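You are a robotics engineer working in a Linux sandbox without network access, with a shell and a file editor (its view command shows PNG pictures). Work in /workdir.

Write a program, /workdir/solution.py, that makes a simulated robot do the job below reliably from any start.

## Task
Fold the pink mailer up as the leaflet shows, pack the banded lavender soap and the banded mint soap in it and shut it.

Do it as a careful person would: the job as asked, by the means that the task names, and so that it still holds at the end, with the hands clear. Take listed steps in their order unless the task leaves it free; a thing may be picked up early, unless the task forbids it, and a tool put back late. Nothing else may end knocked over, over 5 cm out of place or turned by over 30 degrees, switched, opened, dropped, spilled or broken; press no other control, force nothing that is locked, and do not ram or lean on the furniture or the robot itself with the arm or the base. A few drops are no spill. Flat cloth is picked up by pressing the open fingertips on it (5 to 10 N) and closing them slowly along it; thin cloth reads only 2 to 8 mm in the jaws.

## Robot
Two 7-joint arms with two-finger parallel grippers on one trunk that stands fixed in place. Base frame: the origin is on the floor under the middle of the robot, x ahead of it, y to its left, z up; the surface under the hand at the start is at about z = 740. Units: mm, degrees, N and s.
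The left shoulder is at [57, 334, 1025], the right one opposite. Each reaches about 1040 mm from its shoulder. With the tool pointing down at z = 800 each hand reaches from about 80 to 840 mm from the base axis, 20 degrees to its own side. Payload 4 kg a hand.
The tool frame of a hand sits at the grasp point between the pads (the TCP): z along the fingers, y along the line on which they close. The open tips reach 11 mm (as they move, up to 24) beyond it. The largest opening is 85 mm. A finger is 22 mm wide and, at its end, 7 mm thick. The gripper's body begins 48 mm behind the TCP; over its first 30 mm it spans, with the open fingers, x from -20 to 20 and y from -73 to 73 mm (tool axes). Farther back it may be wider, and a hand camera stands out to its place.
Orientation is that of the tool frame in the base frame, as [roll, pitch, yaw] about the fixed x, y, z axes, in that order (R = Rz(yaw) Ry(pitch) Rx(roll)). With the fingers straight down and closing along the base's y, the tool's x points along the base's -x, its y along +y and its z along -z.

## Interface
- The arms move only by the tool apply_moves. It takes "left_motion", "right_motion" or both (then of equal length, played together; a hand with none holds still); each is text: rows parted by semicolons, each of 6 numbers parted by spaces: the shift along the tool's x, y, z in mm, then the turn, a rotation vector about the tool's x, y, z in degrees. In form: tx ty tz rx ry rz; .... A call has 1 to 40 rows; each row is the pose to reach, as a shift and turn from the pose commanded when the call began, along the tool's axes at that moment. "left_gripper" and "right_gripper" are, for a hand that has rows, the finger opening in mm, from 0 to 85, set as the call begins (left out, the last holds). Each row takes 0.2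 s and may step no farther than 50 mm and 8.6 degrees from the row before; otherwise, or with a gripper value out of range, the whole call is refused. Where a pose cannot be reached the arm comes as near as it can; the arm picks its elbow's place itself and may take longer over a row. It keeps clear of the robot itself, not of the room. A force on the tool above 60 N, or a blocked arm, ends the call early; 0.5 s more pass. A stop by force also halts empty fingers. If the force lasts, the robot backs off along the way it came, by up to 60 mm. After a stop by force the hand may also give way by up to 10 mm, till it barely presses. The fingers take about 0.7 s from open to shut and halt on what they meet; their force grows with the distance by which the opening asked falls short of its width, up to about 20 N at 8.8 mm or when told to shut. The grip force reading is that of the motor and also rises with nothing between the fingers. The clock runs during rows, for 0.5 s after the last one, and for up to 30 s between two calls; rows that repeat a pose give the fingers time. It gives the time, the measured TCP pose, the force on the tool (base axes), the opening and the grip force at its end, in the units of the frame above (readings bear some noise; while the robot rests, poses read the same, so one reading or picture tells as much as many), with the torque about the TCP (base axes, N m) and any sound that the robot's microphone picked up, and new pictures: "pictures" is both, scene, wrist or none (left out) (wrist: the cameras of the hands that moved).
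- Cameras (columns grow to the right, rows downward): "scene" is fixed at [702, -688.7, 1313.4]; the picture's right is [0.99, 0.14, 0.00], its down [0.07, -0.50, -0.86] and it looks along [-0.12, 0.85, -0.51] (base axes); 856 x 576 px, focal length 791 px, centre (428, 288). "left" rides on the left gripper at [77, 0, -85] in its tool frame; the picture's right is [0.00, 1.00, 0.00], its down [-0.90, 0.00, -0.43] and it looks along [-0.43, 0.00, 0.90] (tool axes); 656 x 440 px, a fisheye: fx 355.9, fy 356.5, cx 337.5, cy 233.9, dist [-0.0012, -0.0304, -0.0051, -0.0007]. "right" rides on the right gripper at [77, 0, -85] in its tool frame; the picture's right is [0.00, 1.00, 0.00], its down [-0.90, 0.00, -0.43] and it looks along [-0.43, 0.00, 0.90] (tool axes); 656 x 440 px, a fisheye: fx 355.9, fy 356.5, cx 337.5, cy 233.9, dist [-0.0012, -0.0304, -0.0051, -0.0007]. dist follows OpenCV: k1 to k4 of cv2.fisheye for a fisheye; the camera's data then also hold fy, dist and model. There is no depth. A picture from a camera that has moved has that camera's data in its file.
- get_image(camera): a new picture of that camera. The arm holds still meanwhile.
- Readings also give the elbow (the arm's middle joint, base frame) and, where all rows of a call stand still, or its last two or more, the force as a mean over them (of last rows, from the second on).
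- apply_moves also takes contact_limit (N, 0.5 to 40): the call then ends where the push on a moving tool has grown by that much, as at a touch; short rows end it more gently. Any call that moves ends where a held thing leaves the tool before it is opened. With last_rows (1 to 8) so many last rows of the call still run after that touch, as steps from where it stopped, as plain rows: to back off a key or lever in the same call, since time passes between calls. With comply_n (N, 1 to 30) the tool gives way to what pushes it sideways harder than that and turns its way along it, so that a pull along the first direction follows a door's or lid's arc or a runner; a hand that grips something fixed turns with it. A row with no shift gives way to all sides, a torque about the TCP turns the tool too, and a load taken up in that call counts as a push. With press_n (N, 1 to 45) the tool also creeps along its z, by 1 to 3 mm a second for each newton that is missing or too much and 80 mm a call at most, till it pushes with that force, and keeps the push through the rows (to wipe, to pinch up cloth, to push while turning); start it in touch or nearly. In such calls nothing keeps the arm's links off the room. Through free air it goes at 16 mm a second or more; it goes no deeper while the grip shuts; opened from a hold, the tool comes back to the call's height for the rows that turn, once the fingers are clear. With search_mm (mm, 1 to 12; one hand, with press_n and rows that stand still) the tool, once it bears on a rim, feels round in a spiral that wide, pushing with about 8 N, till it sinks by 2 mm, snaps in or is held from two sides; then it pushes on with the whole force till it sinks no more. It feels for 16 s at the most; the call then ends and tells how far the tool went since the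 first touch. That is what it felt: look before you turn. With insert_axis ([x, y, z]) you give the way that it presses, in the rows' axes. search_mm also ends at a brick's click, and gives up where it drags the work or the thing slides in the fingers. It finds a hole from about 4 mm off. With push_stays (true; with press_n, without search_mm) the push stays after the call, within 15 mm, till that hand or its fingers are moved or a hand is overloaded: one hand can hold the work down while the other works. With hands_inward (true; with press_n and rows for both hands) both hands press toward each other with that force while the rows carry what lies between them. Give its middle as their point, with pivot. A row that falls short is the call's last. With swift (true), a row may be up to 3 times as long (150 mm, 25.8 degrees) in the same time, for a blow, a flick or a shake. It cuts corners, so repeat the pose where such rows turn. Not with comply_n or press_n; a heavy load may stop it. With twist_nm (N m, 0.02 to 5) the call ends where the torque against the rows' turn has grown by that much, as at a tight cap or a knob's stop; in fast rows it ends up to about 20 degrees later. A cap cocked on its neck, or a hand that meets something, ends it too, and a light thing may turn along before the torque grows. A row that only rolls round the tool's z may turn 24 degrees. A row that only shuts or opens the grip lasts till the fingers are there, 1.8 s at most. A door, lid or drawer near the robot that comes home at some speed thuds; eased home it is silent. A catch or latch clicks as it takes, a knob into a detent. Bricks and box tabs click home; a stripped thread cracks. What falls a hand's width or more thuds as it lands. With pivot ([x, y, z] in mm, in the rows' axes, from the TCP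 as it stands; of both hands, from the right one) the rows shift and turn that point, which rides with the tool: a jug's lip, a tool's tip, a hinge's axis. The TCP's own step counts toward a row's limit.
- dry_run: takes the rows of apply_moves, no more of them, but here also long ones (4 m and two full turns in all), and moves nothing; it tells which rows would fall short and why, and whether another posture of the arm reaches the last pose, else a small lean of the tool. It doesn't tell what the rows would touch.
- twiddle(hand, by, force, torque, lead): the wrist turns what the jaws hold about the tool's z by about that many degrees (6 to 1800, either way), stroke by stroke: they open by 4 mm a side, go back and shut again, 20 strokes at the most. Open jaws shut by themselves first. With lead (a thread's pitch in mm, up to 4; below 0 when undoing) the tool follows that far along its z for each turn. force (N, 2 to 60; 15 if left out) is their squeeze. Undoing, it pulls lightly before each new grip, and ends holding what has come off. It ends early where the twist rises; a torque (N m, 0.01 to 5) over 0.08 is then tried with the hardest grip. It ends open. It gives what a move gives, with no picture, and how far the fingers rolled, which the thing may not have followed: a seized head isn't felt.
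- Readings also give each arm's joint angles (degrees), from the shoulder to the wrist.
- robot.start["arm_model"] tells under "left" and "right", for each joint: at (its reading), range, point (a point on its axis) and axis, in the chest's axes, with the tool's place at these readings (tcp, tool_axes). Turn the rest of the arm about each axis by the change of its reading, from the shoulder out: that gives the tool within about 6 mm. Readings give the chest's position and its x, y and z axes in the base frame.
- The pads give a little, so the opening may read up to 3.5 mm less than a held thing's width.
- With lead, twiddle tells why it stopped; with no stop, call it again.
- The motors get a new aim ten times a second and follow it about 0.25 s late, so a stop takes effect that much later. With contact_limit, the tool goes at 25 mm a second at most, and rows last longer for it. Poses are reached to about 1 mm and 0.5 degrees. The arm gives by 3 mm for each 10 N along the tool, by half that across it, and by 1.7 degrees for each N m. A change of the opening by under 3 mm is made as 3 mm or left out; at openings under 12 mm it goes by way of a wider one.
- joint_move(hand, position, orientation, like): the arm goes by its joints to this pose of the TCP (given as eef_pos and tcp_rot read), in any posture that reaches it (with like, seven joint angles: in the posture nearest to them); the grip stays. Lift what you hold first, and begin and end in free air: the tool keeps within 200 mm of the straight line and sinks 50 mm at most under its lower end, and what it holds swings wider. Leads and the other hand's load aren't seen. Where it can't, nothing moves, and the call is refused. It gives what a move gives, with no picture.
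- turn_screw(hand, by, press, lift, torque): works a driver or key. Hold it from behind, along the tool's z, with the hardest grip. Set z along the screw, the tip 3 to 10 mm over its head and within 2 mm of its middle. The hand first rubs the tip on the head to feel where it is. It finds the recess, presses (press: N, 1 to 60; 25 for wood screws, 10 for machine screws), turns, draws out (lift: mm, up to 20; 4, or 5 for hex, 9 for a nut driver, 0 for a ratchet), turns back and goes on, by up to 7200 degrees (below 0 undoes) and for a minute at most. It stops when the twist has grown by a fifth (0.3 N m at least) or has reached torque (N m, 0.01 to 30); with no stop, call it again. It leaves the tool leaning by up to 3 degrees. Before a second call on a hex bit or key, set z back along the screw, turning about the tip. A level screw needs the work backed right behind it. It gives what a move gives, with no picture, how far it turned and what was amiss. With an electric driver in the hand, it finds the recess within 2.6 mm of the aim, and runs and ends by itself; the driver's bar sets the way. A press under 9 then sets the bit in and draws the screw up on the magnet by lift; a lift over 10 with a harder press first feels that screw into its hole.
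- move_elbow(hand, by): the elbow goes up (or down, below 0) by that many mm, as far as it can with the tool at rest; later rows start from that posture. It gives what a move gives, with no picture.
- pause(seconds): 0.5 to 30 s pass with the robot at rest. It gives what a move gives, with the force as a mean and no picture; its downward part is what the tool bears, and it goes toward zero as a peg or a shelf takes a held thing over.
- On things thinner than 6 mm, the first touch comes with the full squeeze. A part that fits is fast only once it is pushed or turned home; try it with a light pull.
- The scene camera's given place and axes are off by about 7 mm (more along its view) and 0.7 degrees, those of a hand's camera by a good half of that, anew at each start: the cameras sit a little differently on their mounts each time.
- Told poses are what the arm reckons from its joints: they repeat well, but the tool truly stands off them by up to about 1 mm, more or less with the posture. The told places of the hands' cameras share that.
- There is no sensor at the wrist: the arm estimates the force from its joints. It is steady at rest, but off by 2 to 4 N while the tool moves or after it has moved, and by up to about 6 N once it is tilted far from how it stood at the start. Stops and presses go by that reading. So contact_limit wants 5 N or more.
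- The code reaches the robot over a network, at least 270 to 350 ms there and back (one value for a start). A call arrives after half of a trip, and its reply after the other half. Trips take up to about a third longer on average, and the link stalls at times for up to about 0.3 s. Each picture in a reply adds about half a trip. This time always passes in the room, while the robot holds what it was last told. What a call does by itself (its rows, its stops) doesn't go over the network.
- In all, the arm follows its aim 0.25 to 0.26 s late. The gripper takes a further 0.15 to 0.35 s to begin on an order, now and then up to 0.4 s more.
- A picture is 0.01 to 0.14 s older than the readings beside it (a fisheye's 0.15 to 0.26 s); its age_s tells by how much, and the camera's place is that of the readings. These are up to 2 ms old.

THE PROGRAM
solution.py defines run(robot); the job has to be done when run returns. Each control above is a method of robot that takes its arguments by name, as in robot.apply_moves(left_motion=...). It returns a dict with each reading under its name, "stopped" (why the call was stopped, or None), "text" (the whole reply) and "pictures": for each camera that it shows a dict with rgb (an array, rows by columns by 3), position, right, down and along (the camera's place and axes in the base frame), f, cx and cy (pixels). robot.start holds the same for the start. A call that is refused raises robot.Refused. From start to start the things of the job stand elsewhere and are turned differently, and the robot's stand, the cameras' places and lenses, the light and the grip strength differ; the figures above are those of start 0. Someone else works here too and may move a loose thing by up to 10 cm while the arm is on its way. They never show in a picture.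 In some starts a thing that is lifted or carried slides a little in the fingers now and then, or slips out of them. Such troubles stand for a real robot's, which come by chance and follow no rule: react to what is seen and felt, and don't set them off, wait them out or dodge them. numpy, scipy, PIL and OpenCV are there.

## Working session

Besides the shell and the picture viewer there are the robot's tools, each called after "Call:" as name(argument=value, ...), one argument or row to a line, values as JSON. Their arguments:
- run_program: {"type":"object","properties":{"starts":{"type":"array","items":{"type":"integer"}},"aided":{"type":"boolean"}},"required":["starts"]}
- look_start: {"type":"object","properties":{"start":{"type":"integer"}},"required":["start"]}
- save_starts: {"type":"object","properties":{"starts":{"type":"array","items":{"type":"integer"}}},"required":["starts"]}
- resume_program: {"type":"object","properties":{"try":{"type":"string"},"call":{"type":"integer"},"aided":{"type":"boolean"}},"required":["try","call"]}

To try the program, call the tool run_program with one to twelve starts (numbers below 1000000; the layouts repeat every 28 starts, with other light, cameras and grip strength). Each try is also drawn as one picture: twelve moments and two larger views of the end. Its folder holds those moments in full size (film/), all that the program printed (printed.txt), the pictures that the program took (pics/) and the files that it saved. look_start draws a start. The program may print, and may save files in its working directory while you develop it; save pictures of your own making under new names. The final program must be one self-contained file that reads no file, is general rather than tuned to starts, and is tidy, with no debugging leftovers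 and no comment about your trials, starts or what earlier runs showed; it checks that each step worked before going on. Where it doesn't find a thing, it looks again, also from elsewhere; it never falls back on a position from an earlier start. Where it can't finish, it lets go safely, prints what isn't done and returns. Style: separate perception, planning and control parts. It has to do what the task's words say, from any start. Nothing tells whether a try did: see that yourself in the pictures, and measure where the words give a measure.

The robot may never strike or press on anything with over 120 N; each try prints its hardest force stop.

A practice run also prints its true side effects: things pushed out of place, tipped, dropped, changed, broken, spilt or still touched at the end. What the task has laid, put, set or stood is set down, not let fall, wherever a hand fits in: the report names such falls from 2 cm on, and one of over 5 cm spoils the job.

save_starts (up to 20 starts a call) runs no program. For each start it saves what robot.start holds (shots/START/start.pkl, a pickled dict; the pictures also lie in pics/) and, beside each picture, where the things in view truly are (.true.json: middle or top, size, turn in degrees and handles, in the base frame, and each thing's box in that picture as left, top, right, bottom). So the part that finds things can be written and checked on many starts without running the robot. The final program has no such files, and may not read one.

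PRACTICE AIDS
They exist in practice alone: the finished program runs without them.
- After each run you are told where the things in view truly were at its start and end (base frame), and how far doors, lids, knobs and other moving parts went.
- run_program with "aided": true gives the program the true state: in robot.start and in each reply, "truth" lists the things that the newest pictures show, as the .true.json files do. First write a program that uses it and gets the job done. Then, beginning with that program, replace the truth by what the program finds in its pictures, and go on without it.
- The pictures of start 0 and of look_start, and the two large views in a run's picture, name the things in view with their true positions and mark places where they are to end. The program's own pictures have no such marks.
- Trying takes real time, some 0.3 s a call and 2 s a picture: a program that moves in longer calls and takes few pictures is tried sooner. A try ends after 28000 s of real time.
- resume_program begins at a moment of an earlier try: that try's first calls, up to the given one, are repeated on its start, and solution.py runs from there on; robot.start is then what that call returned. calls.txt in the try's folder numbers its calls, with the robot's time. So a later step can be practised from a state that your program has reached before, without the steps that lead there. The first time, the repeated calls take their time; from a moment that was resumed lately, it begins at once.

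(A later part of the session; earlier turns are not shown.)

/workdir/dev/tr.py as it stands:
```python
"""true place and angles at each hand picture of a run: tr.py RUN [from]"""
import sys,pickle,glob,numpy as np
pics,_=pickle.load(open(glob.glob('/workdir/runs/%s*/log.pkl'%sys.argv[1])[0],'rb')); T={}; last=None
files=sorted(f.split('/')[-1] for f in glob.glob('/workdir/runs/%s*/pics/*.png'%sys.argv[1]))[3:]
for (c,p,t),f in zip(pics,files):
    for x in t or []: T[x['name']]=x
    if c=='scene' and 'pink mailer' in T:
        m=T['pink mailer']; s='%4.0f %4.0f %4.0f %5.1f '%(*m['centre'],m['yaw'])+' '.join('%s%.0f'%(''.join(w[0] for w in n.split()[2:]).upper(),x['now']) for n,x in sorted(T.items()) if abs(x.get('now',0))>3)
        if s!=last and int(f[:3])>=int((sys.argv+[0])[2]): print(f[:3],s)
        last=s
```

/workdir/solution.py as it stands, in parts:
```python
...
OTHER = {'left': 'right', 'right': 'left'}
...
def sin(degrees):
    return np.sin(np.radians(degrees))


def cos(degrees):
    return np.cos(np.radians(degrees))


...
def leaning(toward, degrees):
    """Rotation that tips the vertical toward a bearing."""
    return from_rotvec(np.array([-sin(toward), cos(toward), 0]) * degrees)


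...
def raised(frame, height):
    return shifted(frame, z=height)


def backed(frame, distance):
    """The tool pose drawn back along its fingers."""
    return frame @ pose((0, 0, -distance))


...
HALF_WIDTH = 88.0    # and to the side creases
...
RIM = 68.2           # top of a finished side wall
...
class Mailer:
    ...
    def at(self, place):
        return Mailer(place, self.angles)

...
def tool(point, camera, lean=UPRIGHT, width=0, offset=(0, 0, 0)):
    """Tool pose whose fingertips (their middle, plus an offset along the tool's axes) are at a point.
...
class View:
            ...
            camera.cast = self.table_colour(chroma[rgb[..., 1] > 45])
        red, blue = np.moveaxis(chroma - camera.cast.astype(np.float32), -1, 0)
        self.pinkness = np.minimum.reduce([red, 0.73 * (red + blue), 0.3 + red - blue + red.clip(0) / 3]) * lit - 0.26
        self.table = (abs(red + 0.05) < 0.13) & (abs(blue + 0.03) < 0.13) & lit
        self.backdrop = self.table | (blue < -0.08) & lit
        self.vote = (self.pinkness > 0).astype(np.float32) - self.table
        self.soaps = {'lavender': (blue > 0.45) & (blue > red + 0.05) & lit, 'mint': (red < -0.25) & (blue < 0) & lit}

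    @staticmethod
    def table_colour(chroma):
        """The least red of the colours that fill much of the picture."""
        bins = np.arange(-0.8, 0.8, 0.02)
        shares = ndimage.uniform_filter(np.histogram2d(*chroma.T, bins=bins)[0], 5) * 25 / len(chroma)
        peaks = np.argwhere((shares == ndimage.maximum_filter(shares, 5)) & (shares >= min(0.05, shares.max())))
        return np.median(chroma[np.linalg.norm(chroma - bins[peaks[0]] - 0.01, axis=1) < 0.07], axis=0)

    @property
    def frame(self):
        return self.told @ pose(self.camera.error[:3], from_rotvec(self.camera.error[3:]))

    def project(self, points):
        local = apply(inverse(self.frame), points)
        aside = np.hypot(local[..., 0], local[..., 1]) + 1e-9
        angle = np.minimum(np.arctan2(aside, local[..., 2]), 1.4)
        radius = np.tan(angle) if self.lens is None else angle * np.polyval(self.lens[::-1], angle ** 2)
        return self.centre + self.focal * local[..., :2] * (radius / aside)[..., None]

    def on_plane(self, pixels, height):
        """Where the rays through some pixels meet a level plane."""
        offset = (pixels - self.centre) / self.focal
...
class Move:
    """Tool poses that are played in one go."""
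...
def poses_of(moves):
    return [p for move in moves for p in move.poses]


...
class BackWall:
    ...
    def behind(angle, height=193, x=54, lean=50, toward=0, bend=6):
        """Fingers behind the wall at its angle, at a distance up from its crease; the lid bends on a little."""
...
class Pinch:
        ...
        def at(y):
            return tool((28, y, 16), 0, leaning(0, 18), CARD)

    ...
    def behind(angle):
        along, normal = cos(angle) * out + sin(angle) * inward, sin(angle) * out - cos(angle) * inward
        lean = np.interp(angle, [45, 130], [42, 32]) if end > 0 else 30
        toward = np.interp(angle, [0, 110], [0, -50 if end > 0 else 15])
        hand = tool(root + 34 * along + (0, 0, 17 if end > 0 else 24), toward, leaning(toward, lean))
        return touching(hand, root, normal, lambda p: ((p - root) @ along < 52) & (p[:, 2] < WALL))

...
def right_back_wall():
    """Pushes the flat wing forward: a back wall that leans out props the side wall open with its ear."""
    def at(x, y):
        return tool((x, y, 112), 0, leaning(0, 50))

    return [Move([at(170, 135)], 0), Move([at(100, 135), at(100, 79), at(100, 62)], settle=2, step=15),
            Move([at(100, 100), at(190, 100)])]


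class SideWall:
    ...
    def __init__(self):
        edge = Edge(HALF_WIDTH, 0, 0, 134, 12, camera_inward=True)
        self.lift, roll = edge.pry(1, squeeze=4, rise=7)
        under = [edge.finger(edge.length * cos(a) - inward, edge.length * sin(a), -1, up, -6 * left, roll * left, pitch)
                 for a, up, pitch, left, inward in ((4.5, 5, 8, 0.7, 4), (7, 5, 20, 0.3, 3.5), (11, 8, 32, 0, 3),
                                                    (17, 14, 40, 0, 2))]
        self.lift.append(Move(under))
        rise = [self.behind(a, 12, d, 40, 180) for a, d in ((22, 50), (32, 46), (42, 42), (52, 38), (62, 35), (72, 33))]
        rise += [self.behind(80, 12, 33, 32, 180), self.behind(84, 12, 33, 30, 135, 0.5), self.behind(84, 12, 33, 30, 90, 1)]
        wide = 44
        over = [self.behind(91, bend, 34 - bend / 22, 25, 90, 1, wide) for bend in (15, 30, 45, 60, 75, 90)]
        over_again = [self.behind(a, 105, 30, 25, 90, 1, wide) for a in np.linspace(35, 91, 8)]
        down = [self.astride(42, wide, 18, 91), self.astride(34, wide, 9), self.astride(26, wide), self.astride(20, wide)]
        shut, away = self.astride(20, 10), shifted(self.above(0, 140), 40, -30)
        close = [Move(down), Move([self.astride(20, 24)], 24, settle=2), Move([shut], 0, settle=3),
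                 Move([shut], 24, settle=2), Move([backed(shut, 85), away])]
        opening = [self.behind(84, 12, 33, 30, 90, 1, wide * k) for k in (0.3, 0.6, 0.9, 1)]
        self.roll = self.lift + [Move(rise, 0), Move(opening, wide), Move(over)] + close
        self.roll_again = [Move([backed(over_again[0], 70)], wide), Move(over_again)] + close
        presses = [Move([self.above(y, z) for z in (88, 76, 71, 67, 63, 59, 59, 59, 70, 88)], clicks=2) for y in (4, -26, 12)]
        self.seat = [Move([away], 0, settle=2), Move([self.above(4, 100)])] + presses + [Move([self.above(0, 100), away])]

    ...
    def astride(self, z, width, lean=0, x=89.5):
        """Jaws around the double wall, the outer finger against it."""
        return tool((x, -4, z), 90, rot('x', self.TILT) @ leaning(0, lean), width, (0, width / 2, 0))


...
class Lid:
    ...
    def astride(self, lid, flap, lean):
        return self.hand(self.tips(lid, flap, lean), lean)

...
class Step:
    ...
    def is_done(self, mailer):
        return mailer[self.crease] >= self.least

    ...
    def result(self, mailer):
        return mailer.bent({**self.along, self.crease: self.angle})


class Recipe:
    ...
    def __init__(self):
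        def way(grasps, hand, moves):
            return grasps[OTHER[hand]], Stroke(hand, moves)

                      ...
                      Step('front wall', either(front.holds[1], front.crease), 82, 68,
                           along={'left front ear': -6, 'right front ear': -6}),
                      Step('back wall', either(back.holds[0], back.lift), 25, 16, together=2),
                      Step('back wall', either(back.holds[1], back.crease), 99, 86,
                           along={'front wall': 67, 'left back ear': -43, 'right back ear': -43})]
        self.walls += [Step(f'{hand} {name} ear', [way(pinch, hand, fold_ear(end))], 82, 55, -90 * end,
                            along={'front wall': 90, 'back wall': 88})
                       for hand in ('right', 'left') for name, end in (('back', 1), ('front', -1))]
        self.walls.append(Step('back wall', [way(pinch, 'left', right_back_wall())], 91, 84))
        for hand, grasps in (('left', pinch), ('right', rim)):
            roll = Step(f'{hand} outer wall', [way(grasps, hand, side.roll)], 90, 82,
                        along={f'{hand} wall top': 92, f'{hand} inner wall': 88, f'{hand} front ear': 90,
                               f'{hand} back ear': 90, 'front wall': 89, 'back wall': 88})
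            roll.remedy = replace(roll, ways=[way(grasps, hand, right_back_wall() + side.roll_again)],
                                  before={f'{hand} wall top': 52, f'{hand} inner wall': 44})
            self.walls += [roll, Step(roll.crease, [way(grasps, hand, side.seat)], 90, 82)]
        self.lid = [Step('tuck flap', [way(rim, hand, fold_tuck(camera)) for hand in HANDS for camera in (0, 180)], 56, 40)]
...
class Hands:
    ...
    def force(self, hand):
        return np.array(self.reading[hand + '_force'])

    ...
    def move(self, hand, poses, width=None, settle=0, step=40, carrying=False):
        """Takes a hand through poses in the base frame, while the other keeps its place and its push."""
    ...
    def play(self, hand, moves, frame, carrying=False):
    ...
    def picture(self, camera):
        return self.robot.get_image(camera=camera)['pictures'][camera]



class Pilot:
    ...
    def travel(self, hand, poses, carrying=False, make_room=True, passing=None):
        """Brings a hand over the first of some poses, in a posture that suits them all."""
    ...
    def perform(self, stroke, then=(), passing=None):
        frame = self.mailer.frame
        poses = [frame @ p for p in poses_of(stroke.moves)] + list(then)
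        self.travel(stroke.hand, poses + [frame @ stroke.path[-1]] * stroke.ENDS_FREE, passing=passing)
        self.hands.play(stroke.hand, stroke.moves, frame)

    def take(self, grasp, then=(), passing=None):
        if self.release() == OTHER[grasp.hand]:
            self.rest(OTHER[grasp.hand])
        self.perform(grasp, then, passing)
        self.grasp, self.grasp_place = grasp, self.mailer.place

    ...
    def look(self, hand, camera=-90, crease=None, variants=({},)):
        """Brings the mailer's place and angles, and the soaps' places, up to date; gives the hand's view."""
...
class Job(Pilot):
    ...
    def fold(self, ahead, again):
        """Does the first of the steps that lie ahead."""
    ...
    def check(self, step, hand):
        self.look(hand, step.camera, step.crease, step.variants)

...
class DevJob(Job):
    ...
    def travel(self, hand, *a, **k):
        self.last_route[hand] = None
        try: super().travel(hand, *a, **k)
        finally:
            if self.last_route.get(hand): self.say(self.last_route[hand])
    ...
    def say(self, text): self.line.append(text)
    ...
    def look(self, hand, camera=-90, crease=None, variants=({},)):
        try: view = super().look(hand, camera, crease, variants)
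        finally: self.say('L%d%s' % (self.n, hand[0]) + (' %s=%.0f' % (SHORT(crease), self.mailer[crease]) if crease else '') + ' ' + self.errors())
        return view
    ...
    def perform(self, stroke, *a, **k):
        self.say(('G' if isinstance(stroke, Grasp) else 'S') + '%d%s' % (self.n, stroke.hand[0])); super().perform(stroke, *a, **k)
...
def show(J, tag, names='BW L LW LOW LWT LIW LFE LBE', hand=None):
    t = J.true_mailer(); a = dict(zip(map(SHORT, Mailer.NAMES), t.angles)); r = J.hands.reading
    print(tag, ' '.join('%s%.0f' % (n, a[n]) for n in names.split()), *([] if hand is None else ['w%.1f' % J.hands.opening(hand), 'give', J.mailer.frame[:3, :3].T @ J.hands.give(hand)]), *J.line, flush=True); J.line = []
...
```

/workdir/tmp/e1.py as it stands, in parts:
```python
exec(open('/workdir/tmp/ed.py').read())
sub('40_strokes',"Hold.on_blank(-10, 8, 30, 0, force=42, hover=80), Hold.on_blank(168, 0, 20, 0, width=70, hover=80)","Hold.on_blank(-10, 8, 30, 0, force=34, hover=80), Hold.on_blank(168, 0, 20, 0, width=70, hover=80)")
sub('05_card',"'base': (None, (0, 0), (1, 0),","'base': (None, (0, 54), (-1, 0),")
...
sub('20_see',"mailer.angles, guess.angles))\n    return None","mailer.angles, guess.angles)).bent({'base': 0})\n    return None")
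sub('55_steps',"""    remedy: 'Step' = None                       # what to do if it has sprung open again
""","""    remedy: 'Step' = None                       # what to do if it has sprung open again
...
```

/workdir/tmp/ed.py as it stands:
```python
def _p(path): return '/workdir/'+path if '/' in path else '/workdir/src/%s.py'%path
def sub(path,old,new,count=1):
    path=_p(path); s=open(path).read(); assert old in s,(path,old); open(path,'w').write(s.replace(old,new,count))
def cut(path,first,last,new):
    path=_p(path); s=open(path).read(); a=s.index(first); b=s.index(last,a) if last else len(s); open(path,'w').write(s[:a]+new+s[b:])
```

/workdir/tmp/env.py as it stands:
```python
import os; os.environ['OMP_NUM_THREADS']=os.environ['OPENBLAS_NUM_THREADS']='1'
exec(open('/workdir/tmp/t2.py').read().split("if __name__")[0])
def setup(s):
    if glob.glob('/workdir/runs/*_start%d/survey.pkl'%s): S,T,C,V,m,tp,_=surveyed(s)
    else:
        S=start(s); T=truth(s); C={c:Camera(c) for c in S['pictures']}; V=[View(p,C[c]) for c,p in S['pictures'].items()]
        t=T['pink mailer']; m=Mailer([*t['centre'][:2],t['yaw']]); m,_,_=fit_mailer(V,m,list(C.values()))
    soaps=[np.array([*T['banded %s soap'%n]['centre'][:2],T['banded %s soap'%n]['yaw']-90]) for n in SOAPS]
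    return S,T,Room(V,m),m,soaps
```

Call:
resume_program(
  try="071_start332",
  call=298,
  aided=true,
)

```text
start 332: the program ran to its end; ended at 882 s after 31 calls; force stops 0; side effects: mailer front is still touched; mailer left inner is still touched; picture: runs/074_start332/film.png
truly, at the start (base frame, mm): pink mailer middle [674.0, 11.0, 741.0], turned 103.0 degrees; banded lavender soap middle [565.0, 241.0, 749.0], turned 38.0 degrees; pink mailer inside top [670.0, 10.0, 743.0], turned 103.0 degrees; banded mint soap middle [897.0, 29.0, 749.0], turned 16.0 degrees; pink mailer left lid wing middle [531.0, -126.0, 741.0], turned to 0.0 degrees (shut 90.0, open 0.0); pink mailer left back ear middle [617.0, -114.0, 741.0], turned to 0.0 degrees (shut 90.0, open 0.0); pink mailer right inner wall middle [630.0, 198.0, 741.0], turned to 0.0 degrees (shut 90.0, open 0.0); pink mailer right back ear middle [566.0, 98.0, 741.0], turned to 0.0 degrees (shut 90.0, open 0.0); pink mailer tuck flap middle [428.0, -47.0, 741.0], turned to -0.0 degrees (shut 90.0, open 0.0); pink mailer lid middle [507.0, -28.0, 741.0], turned to -0.0 degrees (shut 90.0, open 0.0); pink mailer right lid wing middle [484.0, 70.0, 741.0], turned to 0.0 degrees (shut 90.0, open 0.0); pink mailer right wall top middle [638.0, 164.0, 741.0], turned to 0.0 degrees (shut 90.0, open 0.0); pink mailer right outer wall middle [646.0, 129.0, 741.0], turned to -0.0 degrees (shut 90.0, open 0.0); pink mailer back wall middle [590.0, -9.0, 741.0], turned to -0.0 degrees (shut 90.0, open 0.0); pink mailer left wall top middle [710.0, -141.0, 741.0], turned to 0.0 degrees (shut 90.0, open 0.0); pink mailer left inner wall middle [719.0, -176.0, 741.0], turned to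 0.0 degrees (shut 90.0, open 0.0)
truly, at the end (base frame, mm): pink mailer middle [480.0, -1.0, 741.0], turned -88.0 degrees; banded lavender soap middle [561.0, 257.0, 749.0], turned 20.0 degrees; pink mailer inside top [484.0, -1.0, 743.0], turned -88.0 degrees; banded mint soap middle [897.0, 29.0, 749.0], turned 16.0 degrees; pink mailer left inner wall middle [476.0, 93.0, 845.0], turned to 3.1 degrees (shut 90.0, open 0.0); pink mailer front wall middle [426.0, -3.0, 774.0], turned to 89.9 degrees (shut 90.0, open 0.0); pink mailer right front ear middle [454.0, -90.0, 773.0], turned to 83.8 degrees (shut 90.0, open 0.0); pink mailer left wall top middle [476.0, 94.0, 810.0], turned to 3.7 degrees (shut 90.0, open 0.0); pink mailer left lid wing middle [551.0, 103.0, 857.0], turned to 4.4 degrees (shut 90.0, open 0.0); pink mailer left outer wall middle [477.0, 90.0, 774.0], turned to 84.3 degrees (shut 90.0, open 0.0); pink mailer left front ear middle [447.0, 83.0, 773.0], turned to 89.1 degrees (shut 90.0, open 0.0); pink mailer right back ear middle [520.0, -86.0, 776.0], turned to 86.0 degrees (shut 90.0, open 0.0); pink mailer left back ear middle [513.0, 86.0, 776.0], turned to 88.0 degrees (shut 90.0, open 0.0); pink mailer right outer wall middle [485.0, -122.0, 742.0], turned to 0.8 degrees (shut 90.0, open 0.0); pink mailer back wall middle [540.0, 1.0, 774.0], turned to 79.7 degrees (shut 90.0, open 0.0); pink mailer right wall top middle [487.0, -158.0, 742.0], turned to 0.3 degrees (shut 90.0, open 0.0)
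truly, parts that move: pink mailer left lid wing turns from 90 (shut) to 0 (open) degrees: 0 at the start, 0 to 4.4 on the way, 4.4 at the end; pink mailer left back ear turns from 90 (shut) to 0 (open) degrees: 0 at the start, 0 to 88.2 on the way, 88 at the end; pink mailer right inner wall turns from 90 (shut) to 0 (open) degrees: 0 at the start, -0.1 to 0 on the way, -0.1 at the end; pink mailer right back ear turns from 90 (shut) to 0 (open) degrees: 0 at the start, 0 to 86 on the way, 86 at the end; pink mailer tuck flap turns from 90 (shut) to 0 (open) degrees: -0 at the start, -0 to 0.9 on the way, 0.9 at the end; pink mailer lid turns from 90 (shut) to 0 (open) degrees: -0 at the start, -0 to 1.2 on the way, 0.8 at the end; pink mailer right lid wing turns from 90 (shut) to 0 (open) degrees: 0 at the start, 0 to 0.1 on the way, 0.1 at the end; pink mailer right wall top turns from 90 (shut) to 0 (open) degrees: 0 at the start, 0 to 0.3 on the way, 0.3 at the end
look BW92 L1 LW0 LOW0 LWT0 LIW0 LFE82 LBE86 w85.1 give [0.2 0.4 0.1] L301l e(-1.8 0.1 -0.2) F[ 2. -1. -0.]
travel BW92 L1 LW0 LOW0 LWT0 LIW0 LFE82 LBE86 w85.1 give [-0.2 -0.2 -0.2] F[ 2. -0. -1.]
m0 BW92 L1 LW0 LOW0 LWT-1 LIW1 LFE82 LBE86 w12.1 give [-0.5  0.4  0.2] F[ 1. -1.  1.]
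m1 BW92 L1 LW0 LOW0 LWT-1 LIW0 LFE82 LBE86 w12.1 give [-2.9  0.7  0.5] F[-5.  1.  1.]
m2 BW92 L1 LW0 LOW2 LWT1 LIW1 LFE82 LBE86 w11.5 give [-1.9  0.7  0. ] F[-2.  2. -0.]
m3 BW92 L1 LW0 LOW11 LWT7 LIW6 LFE82 LBE86 w12.1 give [ 0.1 -0.2 -0.6] F[ 1.  1. -0.]
m4.0 BW92 L1 LW0 LOW19 LWT9 LIW8 LFE82 LBE86 w0.0 give [-0.2  0.5 -0.4] F[ 2. -0.  0.]
m4.1 BW92 L1 LW1 LOW28 LWT10 LIW9 LFE82 LBE86 w0.0 give [-0.2 -0.   0.6] F[1. 1. 0.]
m4.2 BW92 L1 LW1 LOW40 LWT8 LIW8 LFE85 LBE87 w0.0 give [-0.   0.1  0.2] F[2. 2. 0.]
m4.3 BW92 L1 LW1 LOW50 LWT8 LIW7 LFE86 LBE88 w0.0 give [-0.4 -0.  -0.1] F[ 1. -0. -1.]
m4.4 BW92 L1 LW1 LOW60 LWT7 LIW7 LFE87 LBE88 w0.0 give [-0.2  0.5  0.4] F[ 1.  1. -1.]
m4.5 BW92 L1 LW1 LOW62 LWT7 LIW6 LFE88 LBE88 w0.0 give [-7.3  3.6  0.6] F[-10.   3.   3.]
m4.6 BW80 L1 LW4 LOW79 LWT6 LIW5 LFE89 LBE87 w0.0 give [-0.3  0.5 -0.5] F[2. 1. 1.]
m4.7 BW80 L1 LW4 LOW83 LWT4 LIW4 LFE89 LBE88 w0.0 give [-0.6  0.8  0.7] STOP[323] stopped in row 3 (left hand): the held thing left the tool; the comman F[1. 1. 1.]
m4.8 BW80 L1 LW4 LOW84 LWT4 LIW3 LFE89 LBE88 w0.0 give [0.2 0.3 0.2] F[1. 2. 1.]
FW90 BW80 L1 TF1 LOW84 LWT4 LIW3 LFE89 LBE88 LW4 ROW1 RWT0 RIW-0 RFE84 RBE86 RW0
calls 329 sim 881 real 193 {'apply_moves': [15, 34], 'joint_move': [1, 7]}
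```

```bash
cd /workdir && for r in $(ls runs | grep -E '^0(4[5-9]|5|6|7)'); do if [ -f runs/$r/log.pkl ]; then o=$(python dev/tr.py $r 2>/dev/null | grep LFE8 | awk '{bw="";low="";row="";liw=""; for(i=6;i<=NF;i++){if($i~/^BW/)bw=$i; if($i~/^LOW/)low=$i; if($i~/^ROW/)row=$i; if($i~/^LIW/)liw=$i}; s=bw" "low" "liw" "row; if(s!=p)printf "%s:%s | ",$1,s; p=s}' | cut -c1-260); [ -n "$o" ] && echo "$r $o"; fi; done
```

```text
045_start237 211:BW78    | 258:BW87    | 
045_start245 245:BW75    | 248:BW76    | 257:BW79    | 269:BW77    | 298:BW77 LOW40 LIW68  | 331:BW79 LOW40 LIW68  | 340:BW78 LOW41 LIW68  | 359:BW82 LOW41 LIW68  | 368:BW81 LOW40 LIW68  | 
046_start245 270:BW76    | 
048_start245 324:BW76    | 
049_start245 270:BW76    | 
052_start245 278:BW81    | 283:BW83    | 301:BW82    | 
053_start245 273:BW76    | 303:BW78  LIW66  | 
054_start245 273:BW76    | 297:BW78 LOW50 LIW66  | 324:BW77 LOW49 LIW66  | 329:BW83 LOW51 LIW70  | 355:BW82 LOW50 LIW69  | 
055_start245 273:BW76    | 298:BW79 LOW50 LIW69  | 326:BW78 LOW50 LIW69  | 331:BW84 LOW51 LIW71  | 359:BW82 LOW50 LIW70  | 
056_start282 247:BW88    | 257:BW90    | 
067_start311 211:BW82    | 223:BW92    | 
067_start327 252:BW87    | 261:BW91    | 283:BW91  LIW41  | 292:BW90 LOW50 LIW41  | 312:BW90 LOW50 LIW44  | 321:BW89 LOW49 LIW44  | 337:BW91 LOW50 LIW58  | 
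068_start327 281:BW90    | 285:BW90 LOW86 LIW3  | 289:BW90 LOW86   | 
069_start327 284:BW90    | 297:BW90 LOW89 LIW64  | 
070_start327 292:BW90    | 301:BW88 LOW50 LIW32  | 
071_start332 321:BW87    | 331:BW92    | 350:BW80 LOW50 LIW67  | 366:BW80 LOW49 LIW66  | 371:BW81 LOW49 LIW66  | 385:BW81 LOW48 LIW66  | 401:BW88 LOW51 LIW69  | 414:BW88 LOW50 LIW69  | 430:BW88 LOW51 LIW70  | 443:BW88 LOW50 LIW70  | 459:BW88 LOW51 LIW71  | 
073_start332 355:BW92    | 363:BW77 LOW85   | 373:BW79 LOW88 LIW77  | 
074_start332 355:BW92    | 357:BW92 LOW19 LIW8  | 359:BW92 LOW28 LIW9  | 361:BW92 LOW40 LIW8  | 363:BW92 LOW50 LIW7  | 364:BW92 LOW60 LIW7  | 366:BW92 LOW62 LIW6  | 370:BW80 LOW79 LIW5  | 373:BW80 LOW83 LIW4  | 
```

```bash
cd /workdir && cat > tmp/e2.py <<'EOF'
exec(open('/workdir/tmp/ed.py').read())
sub('40_strokes','''    """Pushes the flat wing forward: a back wall that leans out props the side wall open with its ear."""''',
'''    """Pushes the flat wing forward till the back wall is nearly upright.

    Leaning out, the wall props the side wall open with its ear; leaning in, it puts the wing in the side flap's way.
    """''')
sub('40_strokes',"at(100, 79), at(100, 62)]","at(100, 84), at(100, 68)]")
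sub('40_strokes',"""        self.roll_again = [Move([backed(over_again[0], 70)], wide), Move(over_again)] + close
""","""        self.roll_again = self.flatten_top() + [Move([backed(over_again[0], 70)], wide), Move(over_again)] + close
""")
sub('40_strokes',"""    @staticmethod
    def above(y, z):""","""    @staticmethod
    def flatten_top():
        \"\"\"Sets a wall that has sprung open upright, and rolls the fingertips' end over its top to crease that.\"\"\"
        def inner_edge(x, z, lean=45):
            return tool((x, -8, z), 0, leaning(0, lean), offset=(-11, 0, 0))

        rise = [inner_edge(HALF_WIDTH + 56 * cos(a) + 1.5, 56 * sin(a) + 1) for a in np.linspace(33, 90, 7)]
        over = [inner_edge(89 - past * cos(lean) - depth * sin(lean), RIM + past * sin(lean) - depth * cos(lean), lean)
                for past, lean, depth in ((0, 45, 0), (8, 45, -1), (15, 45, 0), (15, 35, 1), (15, 22, 3), (15, 10, 6), (15, 0, 9))]
        return [Move([backed(rise[0], 70)], 0), Move(rise + over, settle=2, push=30, dwell=4),
                Move([raised(over[-1], z) for z in (12, 30, 70)])]

    @staticmethod
    def above(y, z):""")
sub('55_steps',"right_back_wall())], 91, 84))","right_back_wall())], 88, 84))")
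EOF
python tmp/e2.py && cat > tmp/x14.py <<'EOF'
def experiment(J):
    H=J.hands; step=J.recipe.walls[9]; grasp,stroke=step.ways[0]; hand=stroke.hand
    J.look(hand); J.perform(stroke); J.mailer=step.result(J.mailer); J.check(step,hand); show(J,'sprung','BW LW LOW LWT LIW LFE LBE'); F=J.mailer.frame
    stroke=step.remedy.ways[0][1]
    def rep(tag):
        J.say('F%s Fo%s'%((F[:3,:3].T@H.force(hand)).round(),(F[:3,:3].T@H.force(OTHER[hand])).round())); show(J,tag,'BW LW LOW LWT LIW LFE LBE',hand)
    J.travel(hand,[F@p for p in poses_of(stroke.moves)])
    for i,m in enumerate(stroke.moves):
        if i==4:
            H.move(hand,[F@p for p in m.poses[:7]]); rep('up')
            for k,p in enumerate(m.poses[7:-1]): H.move(hand,[F@p]); rep('o%d'%k)
            m=replace(m,poses=m.poses[-1:])
        try: H.play(hand,[m],F)
        except Trouble as t: print(t)
        if i in (2,4,5,7): H.picture(hand)
        if i>=2: rep('m%d'%i)
    J.mailer=step.result(J.mailer); J.check(step,hand); rep('end')
EOF
./mk runs/071_start332/state_298.pkl tmp/x14.py && python tmp/c2.py && python -c "import ast;ast.parse(open('solution.py').read())"
```

```text
2 back wall Sright {('body', 'tuck flap'): (0, 1)}
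3 back wall Sright {('body', 'tuck flap'): (-41, 1), ('body', 'lid'): (-30, 1), ('CAM', 'tuck flap'): (-23, 1), ('plug', 'tuck flap'): (-25, 1), ('back', 'right wing'): (-20, 1), ('wrist', 'tuck flap'): (-45, 2), ('wrist2', 'tuck flap'): (-27, 1), ('back', 'lid'): (-10, 2), ('CAM', 'lid'): (-11, 2)}
10 left outer wall Sleft {('CAM', 'tuck flap'): (-9, 4)}
12 right outer wall Sright {('CAM', 'tuck flap'): (-8, 4)}
16 lid Sright {('body', 'tuck flap'): (-2, 6)}
16 lid Sright {('body', 'tuck flap'): (-2, 6)}
```

Call:
resume_program(
  try="071_start332",
  call=298,
  aided=true,
)

```text
start 332: the program ran to its end; ended at 956 s after 52 calls; force stops 1, the hardest at 60 N; side effects: mailer front is still touched; picture: runs/075_start332/film.png
truly, at the start (base frame, mm): pink mailer middle [674.0, 11.0, 741.0], turned 103.0 degrees; banded lavender soap middle [565.0, 241.0, 749.0], turned 38.0 degrees; pink mailer inside top [670.0, 10.0, 743.0], turned 103.0 degrees; banded mint soap middle [897.0, 29.0, 749.0], turned 16.0 degrees; pink mailer left lid wing middle [531.0, -126.0, 741.0], turned to 0.0 degrees (shut 90.0, open 0.0); pink mailer left back ear middle [617.0, -114.0, 741.0], turned to 0.0 degrees (shut 90.0, open 0.0); pink mailer right inner wall middle [630.0, 198.0, 741.0], turned to 0.0 degrees (shut 90.0, open 0.0); pink mailer right back ear middle [566.0, 98.0, 741.0], turned to 0.0 degrees (shut 90.0, open 0.0); pink mailer tuck flap middle [428.0, -47.0, 741.0], turned to -0.0 degrees (shut 90.0, open 0.0); pink mailer lid middle [507.0, -28.0, 741.0], turned to -0.0 degrees (shut 90.0, open 0.0); pink mailer right lid wing middle [484.0, 70.0, 741.0], turned to 0.0 degrees (shut 90.0, open 0.0); pink mailer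 right wall top middle [638.0, 164.0, 741.0], turned to 0.0 degrees (shut 90.0, open 0.0); pink mailer right outer wall middle [646.0, 129.0, 741.0], turned to -0.0 degrees (shut 90.0, open 0.0); pink mailer back wall middle [590.0, -9.0, 741.0], turned to -0.0 degrees (shut 90.0, open 0.0); pink mailer left wall top middle [710.0, -141.0, 741.0], turned to 0.0 degrees (shut 90.0, open 0.0); pink mailer left inner wall middle [719.0, -176.0, 741.0], turned to 0.0 degrees (shut 90.0, open 0.0)
truly, at the end (base frame, mm): pink mailer middle [481.0, -1.0, 742.0], turned -88.0 degrees; banded lavender soap middle [561.0, 257.0, 749.0], turned 20.0 degrees; pink mailer inside top [485.0, -1.0, 743.0], turned -88.0 degrees; banded mint soap middle [897.0, 29.0, 749.0], turned 16.0 degrees; pink mailer front wall middle [427.0, -3.0, 774.0], turned to 89.7 degrees (shut 90.0, open 0.0); pink mailer right front ear middle [454.0, -90.0, 773.0], turned to 83.7 degrees (shut 90.0, open 0.0); pink mailer right back ear middle [515.0, -86.0, 773.0], turned to 85.9 degrees (shut 90.0, open 0.0); pink mailer right outer wall middle [486.0, -122.0, 742.0], turned to 0.2 degrees (shut 90.0, open 0.0); pink mailer back wall middle [536.0, 1.0, 774.0], turned to 89.1 degrees (shut 90.0, open 0.0); pink mailer left front ear middle [447.0, 84.0, 773.0], turned to 86.2 degrees (shut 90.0, open 0.0); pink mailer right wall top middle [488.0, -158.0, 742.0], turned to 0.3 degrees (shut 90.0, open 0.0); pink mailer lid middle [537.0, 1.0, 859.0], turned to 0.1 degrees (shut 90.0, open 0.0); pink mailer left inner wall middle [477.0, 97.0, 807.0], turned to 66.5 degrees (shut 90.0, open 0.0); pink mailer left back ear middle [508.0, 87.0, 773.0], turned to 85.9 degrees (shut 90.0, open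 0.0); pink mailer right lid wing middle [541.0, -100.0, 859.0], turned to 0.1 degrees (shut 90.0, open 0.0); pink mailer left outer wall middle [477.0, 108.0, 767.0], turned to 50.7 degrees (shut 90.0, open 0.0)
truly, parts that move: pink mailer left lid wing turns from 90 (shut) to 0 (open) degrees: 0 at the start, 0 to 9.5 on the way, 8.7 at the end; pink mailer left back ear turns from 90 (shut) to 0 (open) degrees: 0 at the start, 0 to 122.9 on the way, 85.9 at the end; pink mailer right inner wall turns from 90 (shut) to 0 (open) degrees: 0 at the start, -0.1 to 0 on the way, -0.1 at the end; pink mailer right back ear turns from 90 (shut) to 0 (open) degrees: 0 at the start, 0 to 86 on the way, 85.9 at the end; pink mailer tuck flap turns from 90 (shut) to 0 (open) degrees: -0 at the start, -0 to 0.9 on the way, 0.8 at the end; pink mailer lid turns from 90 (shut) to 0 (open) degrees: -0 at the start, -1.3 to 2.9 on the way, 0.1 at the end; pink mailer right lid wing turns from 90 (shut) to 0 (open) degrees: 0 at the start, 0 to 0.1 on the way, 0.1 at the end; pink mailer right wall top turns from 90 (shut) to 0 (open) degrees: 0 at the start, 0 to 0.3 on the way, 0.3 at the end
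1l L318l LOW=47 e(-1.2 -0.2 -0.4) LWT56/34 LIW47/66
m2 BW89 LW10 LOW50 LWT34 LIW66 LFE86 LBE86 w0.0 give [-0.2 -0.4 -0.4] rtl2(j8 x2) F[4. 2. 2.] Fo[-1.  0.  2.]
m3 BW89 LW10 LOW50 LWT34 LIW66 LFE86 LBE86 w0.0 give [ 0.2 -0.5 -0.2] F[3. 2. 1.] Fo[-1.  0.  2.]
up BW89 LW10 LOW88 LWT34 LIW66 LFE89 LBE89 w0.0 give [-0.5  0.2  0.2] F[-1.  1.  0.] Fo[-1.  0.  2.]
o0 BW89 LW10 LOW88 LWT34 LIW66 LFE89 LBE89 w0.0 give [-0.3  0.1  0.2] F[2. 1. 2.] Fo[-1.  0.  2.]
o1 BW89 LW10 LOW88 LWT34 LIW66 LFE89 LBE89 w0.0 give [-0.4 -0.5 -0. ] F[ 2.  0. -1.] Fo[-1.  0.  2.]
o2 BW89 LW10 LOW89 LWT34 LIW66 LFE89 LBE89 w0.0 give [ 0.1 -0.1  0.4] F[ 1. -0.  0.] Fo[-1.  1.  2.]
o3 BW86 LW9 LOW90 LWT37 LIW66 LFE90 LBE90 w0.0 give [-0.6  0.   1. ] F[0. 1. 3.] Fo[-1.  0.  2.]
o4 BW86 LW9 LOW90 LWT54 LIW66 LFE90 LBE90 w0.0 give [-0.9  0.2  2.7] F[-1. -1.  7.] Fo[-0.  0.  2.]
o5 BW86 LW9 LOW90 LWT72 LIW66 LFE90 LBE90 w0.0 give [-0.   0.5  5.8] F[-3. -1. 12.] Fo[-1.  1.  2.]
stopped in row 5 (left hand): the force on the tool passed its limit at 60 N (the readings are from after the stop); the commanded pose is now the measured one
m4 BW86 LW9 LOW90 LWT79 LIW66 LFE90 LBE90 w0.0 give [0. 0. 0.] STOP[334] stopped in row 5 (left hand): the force on the tool passed its limit a H[-3 -2  5]>[-1 -3 -6]/0x1 F[-1. -2.  6.] Fo[ 0. -0.  2.]
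m5 BW86 LW9 LOW90 LWT49 LIW64 LFE86 LBE86 w0.0 give [ 0.7  0.  -2.9] F[0. 0. 0.] Fo[-0. -0.  2.]
m6 BW86 LW9 LOW51 LWT49 LIW64 LFE86 LBE86 w43.9 give [ 0.4  0.2 -2.6] F[ 4.  0. -0.] Fo[ 0. -1.  2.]
m7 BW92 LW9 LOW80 LWT42 LIW74 LFE89 LBE123 w45.2 give [-0.   1.1 -0.4] F[-1.  0.  6.] Fo[-0. -0.  1.]
m8 BW92 LW9 LOW82 LWT26 LIW92 LFE89 LBE122 w77.6 give [3.5 7.2 8.6] F[ 3.  6. 19.] Fo[-1. -3.  2.]
m9 BW90 LW9 LOW79 LWT27 LIW92 LFE89 LBE111 w76.9 give [5.9 5.2 6. ] F[ 7.  4. 14.] Fo[-2. -3.  2.]
m10 BW90 LW9 LOW76 LWT31 LIW88 LFE88 LBE102 w74.9 give [6.5 3.8 4.1] F[ 9.  4. 11.] Fo[-3. -2.  1.]
m11 BW89 LW9 LOW75 LWT33 LIW86 LFE88 LBE94 w72.4 give [8.9 5.1 7.4] F[3. 0. 3.] Fo[-2. -3. -1.]
m12 BW89 LW9 LOW51 LWT47 LIW67 LFE86 LBE86 w24.5 give [0.4 0.1 0.9] STOP[345] stopped in row 3 (left hand): the held thing left the tool; the comman F[ 1. -0. -1.] Fo[ 0. -2. -0.]
end BW89 LW9 LOW51 LWT47 LIW66 LFE86 LBE86 w85.1 give [ 0.2  0.3 -0.2] L350l LOW=51 e(-1.4 0.8 0.1) LIW47/66 LW-0/9 F[ 0.  0. -0.] Fo[-0. -0. -1.]
FW90 BW89 L0 TF1 LOW51 LWT47 LIW66 LFE86 LBE86 LW9 ROW0 RWT0 RIW-0 RFE84 RBE86 RW0
calls 350 sim 955 real 286 {'apply_moves': [39, 94], 'joint_move': [3, 21]}
```

```bash
cd /workdir && cat > tmp/e3.py <<'EOF'
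exec(open('/workdir/tmp/ed.py').read())
sub('40_strokes',"""        over_again = [self.behind(a, 105, 30, 25, 90, 1, wide) for a in np.linspace(35, 91, 8)]
""","""        over_again = [self.astride(1 + 50 * sin(a), wide, 50, 89.5 + 50 * cos(a)) for a in np.linspace(33, 90, 7)]
        over_again += [self.astride(49, wide, 38), self.astride(46, wide, 27)]
""")
sub('40_strokes',"(15, 10, 6), (15, 0, 9))]","(15, 10, 7), (15, -4, 12))]")
sub('40_strokes',"settle=2, push=30, dwell=4)","settle=2, dwell=4)")
sub('40_strokes',"for z in (12, 30, 70)])]","for z in (15, 32, 70)])]")
EOF
python tmp/e3.py && cat > tmp/x14.py <<'EOF'
def experiment(J):
    H=J.hands; step=J.recipe.walls[9]; grasp,stroke=step.ways[0]; hand=stroke.hand
    J.look(hand); J.perform(stroke); J.mailer=step.result(J.mailer); J.check(step,hand); show(J,'sprung','BW LW LOW LWT LIW LFE LBE'); F=J.mailer.frame
    stroke=step.remedy.ways[0][1]
    def rep(tag):
        J.say('F%s Fo%s'%((F[:3,:3].T@H.force(hand)).round(),(F[:3,:3].T@H.force(OTHER[hand])).round())); show(J,tag,'BW LW LOW LWT LIW LFE LBE',hand)
    J.travel(hand,[F@p for p in poses_of(stroke.moves)])
    for i,m in enumerate(stroke.moves):
        try: H.play(hand,[m],F)
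        except Trouble as t: print(t)
        if i>=2: rep('m%d'%i)
    J.mailer=step.result(J.mailer); J.check(step,hand); rep('end')
    if step.is_done(J.mailer): J.fold(J.recipe.walls[10:]+J.recipe.lid,False); rep('seat')
EOF
./mk runs/071_start332/state_298.pkl tmp/x14.py && python -c "import ast;ast.parse(open('solution.py').read())"
```

```text
(no output)
```

Call:
resume_program(
  try="071_start332",
  call=298,
  aided=true,
)

```text
start 332: the program ran to its end; ended at 980 s after 52 calls; force stops 0; side effects: mailer front is still touched; picture: runs/076_start332/film.png
truly, at the start (base frame, mm): pink mailer middle [674.0, 11.0, 741.0], turned 103.0 degrees; banded lavender soap middle [565.0, 241.0, 749.0], turned 38.0 degrees; pink mailer inside top [670.0, 10.0, 743.0], turned 103.0 degrees; banded mint soap middle [897.0, 29.0, 749.0], turned 16.0 degrees; pink mailer left lid wing middle [531.0, -126.0, 741.0], turned to 0.0 degrees (shut 90.0, open 0.0); pink mailer left back ear middle [617.0, -114.0, 741.0], turned to 0.0 degrees (shut 90.0, open 0.0); pink mailer right inner wall middle [630.0, 198.0, 741.0], turned to 0.0 degrees (shut 90.0, open 0.0); pink mailer right back ear middle [566.0, 98.0, 741.0], turned to 0.0 degrees (shut 90.0, open 0.0); pink mailer tuck flap middle [428.0, -47.0, 741.0], turned to -0.0 degrees (shut 90.0, open 0.0); pink mailer lid middle [507.0, -28.0, 741.0], turned to -0.0 degrees (shut 90.0, open 0.0); pink mailer right lid wing middle [484.0, 70.0, 741.0], turned to 0.0 degrees (shut 90.0, open 0.0); pink mailer right wall top middle [638.0, 164.0, 741.0], turned to 0.0 degrees (shut 90.0, open 0.0); pink mailer right outer wall middle [646.0, 129.0, 741.0], turned to -0.0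 degrees (shut 90.0, open 0.0); pink mailer back wall middle [590.0, -9.0, 741.0], turned to -0.0 degrees (shut 90.0, open 0.0); pink mailer left wall top middle [710.0, -141.0, 741.0], turned to 0.0 degrees (shut 90.0, open 0.0); pink mailer left inner wall middle [719.0, -176.0, 741.0], turned to 0.0 degrees (shut 90.0, open 0.0)
truly, at the end (base frame, mm): pink mailer middle [481.0, -1.0, 741.0], turned -88.0 degrees; banded lavender soap middle [561.0, 257.0, 749.0], turned 20.0 degrees; pink mailer inside top [485.0, -1.0, 743.0], turned -88.0 degrees; banded mint soap middle [897.0, 29.0, 749.0], turned 16.0 degrees; pink mailer front wall middle [427.0, -3.0, 774.0], turned to 89.8 degrees (shut 90.0, open 0.0); pink mailer right front ear middle [454.0, -89.0, 773.0], turned to 83.7 degrees (shut 90.0, open 0.0); pink mailer right back ear middle [516.0, -86.0, 774.0], turned to 85.8 degrees (shut 90.0, open 0.0); pink mailer right outer wall middle [486.0, -122.0, 742.0], turned to 0.3 degrees (shut 90.0, open 0.0); pink mailer back wall middle [537.0, 2.0, 774.0], turned to 86.5 degrees (shut 90.0, open 0.0); pink mailer left inner wall middle [477.0, 80.0, 777.0], turned to 107.7 degrees (shut 90.0, open 0.0); pink mailer left outer wall middle [477.0, 88.0, 774.0], turned to 89.8 degrees (shut 90.0, open 0.0); pink mailer left wall top middle [477.0, 84.0, 808.0], turned to 69.6 degrees (shut 90.0, open 0.0); pink mailer right wall top middle [487.0, -157.0, 742.0], turned to 0.3 degrees (shut 90.0, open 0.0); pink mailer lid middle [541.0, 2.0, 859.0], turned to 0.4 degrees (shut 90.0, open 0.0); pink mailer right lid wing middle [546.0, -99.0, 859.0], turned to 0.1 degrees (shut 90.0, open 0.0); pink mailer right inner wall middle [489.0, -193.0, 742.0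], turned to -0.1 degrees (shut 90.0, open 0.0)
truly, parts that move: pink mailer left lid wing turns from 90 (shut) to 0 (open) degrees: 0 at the start, 0 to 11.2 on the way, 8.1 at the end; pink mailer left back ear turns from 90 (shut) to 0 (open) degrees: 0 at the start, 0 to 93.9 on the way, 89.5 at the end; pink mailer right inner wall turns from 90 (shut) to 0 (open) degrees: 0 at the start, -0.1 to 0 on the way, -0.1 at the end; pink mailer right back ear turns from 90 (shut) to 0 (open) degrees: 0 at the start, 0 to 86 on the way, 85.8 at the end; pink mailer tuck flap turns from 90 (shut) to 0 (open) degrees: -0 at the start, -0 to 0.9 on the way, 0.8 at the end; pink mailer lid turns from 90 (shut) to 0 (open) degrees: -0 at the start, -1.6 to 4.2 on the way, 0.4 at the end; pink mailer right lid wing turns from 90 (shut) to 0 (open) degrees: 0 at the start, 0 to 0.1 on the way, 0.1 at the end; pink mailer right wall top turns from 90 (shut) to 0 (open) degrees: 0 at the start, 0 to 0.3 on the way, 0.3 at the end
sprung BW81 LW6 LOW50 LWT35 LIW67 LFE86 LBE86 L301l e(-1.8 0.0 -0.2) S301l STOP[312] stopped in row 3 (left hand): the held thing left the tool; the comman L319l LOW=47 e(-1.5 -0.3 0.3) LWT55/35 LIW46/67
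m2 BW89 LW9 LOW50 LWT35 LIW67 LFE86 LBE86 w0.0 give [-0.1 -0.6  0. ] rtl-0(j5 x2) F[3. 1. 1.] Fo[ 1. -1.  3.]
m3 BW89 LW9 LOW50 LWT35 LIW67 LFE86 LBE86 w0.0 give [0.2 1.1 0.5] F[3. 1. 1.] Fo[ 1. -2.  3.]
m4 BW86 LW8 LOW90 LWT35 LIW65 LFE90 LBE90 w0.0 give [ 2.5  1.4 11.4] F[-2. -5. 22.] Fo[1. 1. 1.]
m5 BW86 LW8 LOW52 LWT35 LIW62 LFE86 LBE86 w0.0 give [-0.   0.2  0.4] F[ 0.  2. -1.] Fo[ 1. -1.  3.]
m6 BW86 LW8 LOW51 LWT35 LIW62 LFE86 LBE86 w43.9 give [-0.5  0.4  0.2] F[4. 2. 1.] Fo[ 1. -2.  2.]
m7 BW86 LW8 LOW87 LWT35 LIW58 LFE89 LBE89 w44.5 give [ 0.   0.3 -0.1] F[ 1. -1. -0.] Fo[ 1. -0.  1.]
m8 BW86 LW8 LOW90 LWT35 LIW81 LFE90 LBE90 w44.8 give [-0.4  0.3  0.5] F[-1.  1.  4.] Fo[ 2. -1.  1.]
m9 BW86 LW8 LOW89 LWT35 LIW95 LFE89 LBE89 w24.5 give [-0.  -0.7 -0.1] F[2. 0. 0.] Fo[ 1. -1.  1.]
m10 BW86 LW8 LOW90 LWT35 LIW110 LFE90 LBE90 w9.2 give [0.2 0.4 0.3] F[4. 0. 1.] Fo[ 0. -1.  1.]
m11 BW86 LW8 LOW90 LWT35 LIW109 LFE90 LBE90 w24.5 give [0.2 0.4 0.3] F[ 4.  0. -0.] Fo[ 0. -1.  1.]
m12 BW86 LW8 LOW90 LWT35 LIW109 LFE90 LBE90 w24.5 give [-0.2 -0.4  0.2] F[ 3.  0. -1.] Fo[ 0. -1.  1.]
end BW86 LW8 LOW90 LWT69 LIW109 LFE90 LBE90 w84.8 give [-0.4 -0.1  0.2] L339l LOW=88 e(-1.4 -0.1 0.3) LWT93/69 LIW88/109 LW-0/8 F[ 1. -1. -0.] Fo[ 1. -1.  1.]
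seat BW86 LW8 LOW90 LWT70 LIW108 LFE90 LBE90 w85.1 give [ 0.3  0.3 -0.1] S339l L350l LOW=88 e(-1.8 -0.5 0.4) LWT95/70 LIW88/108 LW-0/8 F[-0. -0.  0.] Fo[ 1. -0.  0.]
FW90 BW86 L0 TF1 LOW90 LWT70 LIW108 LFE90 LBE90 LW8 ROW0 RWT0 RIW-0 RFE84 RBE86 RW0
calls 350 sim 979 real 284 {'apply_moves': [40, 111], 'joint_move': [3, 21], 'pause': [1, 5]}
```

```bash
cd /workdir && cat > tmp/e4.py <<'EOF'
exec(open('/workdir/tmp/ed.py').read())
sub('40_strokes',"""        close = [Move(down), Move([self.astride(20, 24)], 24, settle=2), Move([shut], 0, settle=3),
                 Move([shut], 24, settle=2), Move([backed(shut, 85), away])]
""","""        # Shut on both walls, the jaws drag the inner one down, which brings its tabs into their slots.
        close = [Move(down), Move([self.astride(20, 24)], 24, settle=2), Move([shut], 0, settle=3),
                 Move([raised(shut, z) for z in (-5, -10, -14, -14, -14, -3)]),
                 Move([raised(shut, -3)], 24, settle=2), Move([backed(shut, 85), away])]
""")
EOF
python tmp/e4.py && cat > tmp/x14.py <<'EOF'
def experiment(J):
    H=J.hands; step=J.recipe.walls[9]; grasp,stroke=step.ways[0]; hand=stroke.hand
    def rep(tag,names='BW LOW LWT LIW LFE LBE'):
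        H.picture(hand); J.say('F%s Fo%s'%((F[:3,:3].T@H.force(hand)).round(),(F[:3,:3].T@H.force(OTHER[hand])).round())); show(J,tag,names,hand)
    def play(stroke,first,names='BW LOW LWT LIW LFE LBE'):
        J.travel(hand,[F@p for p in poses_of(stroke.moves)])
        for i,m in enumerate(stroke.moves):
            try:
                if i==len(stroke.moves)-3: H.move(hand,[F@p for p in m.poses[:-1]]); rep('deep',names); m=replace(m,poses=m.poses[-1:])
                H.play(hand,[m],F)
            except Trouble as t: print(t)
            if i>=len(stroke.moves)-first: rep('m%d'%i,names)
    J.look(hand); F=J.mailer.frame; play(stroke,4); J.mailer=step.result(J.mailer); J.check(step,hand); show(J,'first','BW LW LOW LWT LIW LFE LBE'); F=J.mailer.frame
    if not step.is_done(J.mailer):
        play(step.remedy.ways[0][1],4); J.mailer=step.result(J.mailer); J.check(step,hand); rep('end')
    if step.is_done(J.mailer): J.fold(J.recipe.walls[10:]+J.recipe.lid,False); rep('seat')
    step=J.recipe.walls[11]; grasp,stroke=step.ways[0]; hand=stroke.hand; J.take(grasp); J.look(hand); F=J.mailer.frame
    N='BW ROW RWT RIW RFE RBE RW'; play(stroke,4,N); J.mailer=step.result(J.mailer); J.check(step,hand); rep('right',N)
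    if step.is_done(J.mailer): J.fold(J.recipe.walls[12:]+J.recipe.lid,False); rep('seat',N)
EOF
./mk runs/071_start332/state_298.pkl tmp/x14.py && python -c "import ast;ast.parse(open('solution.py').read())"
```

```text
(no output)
```

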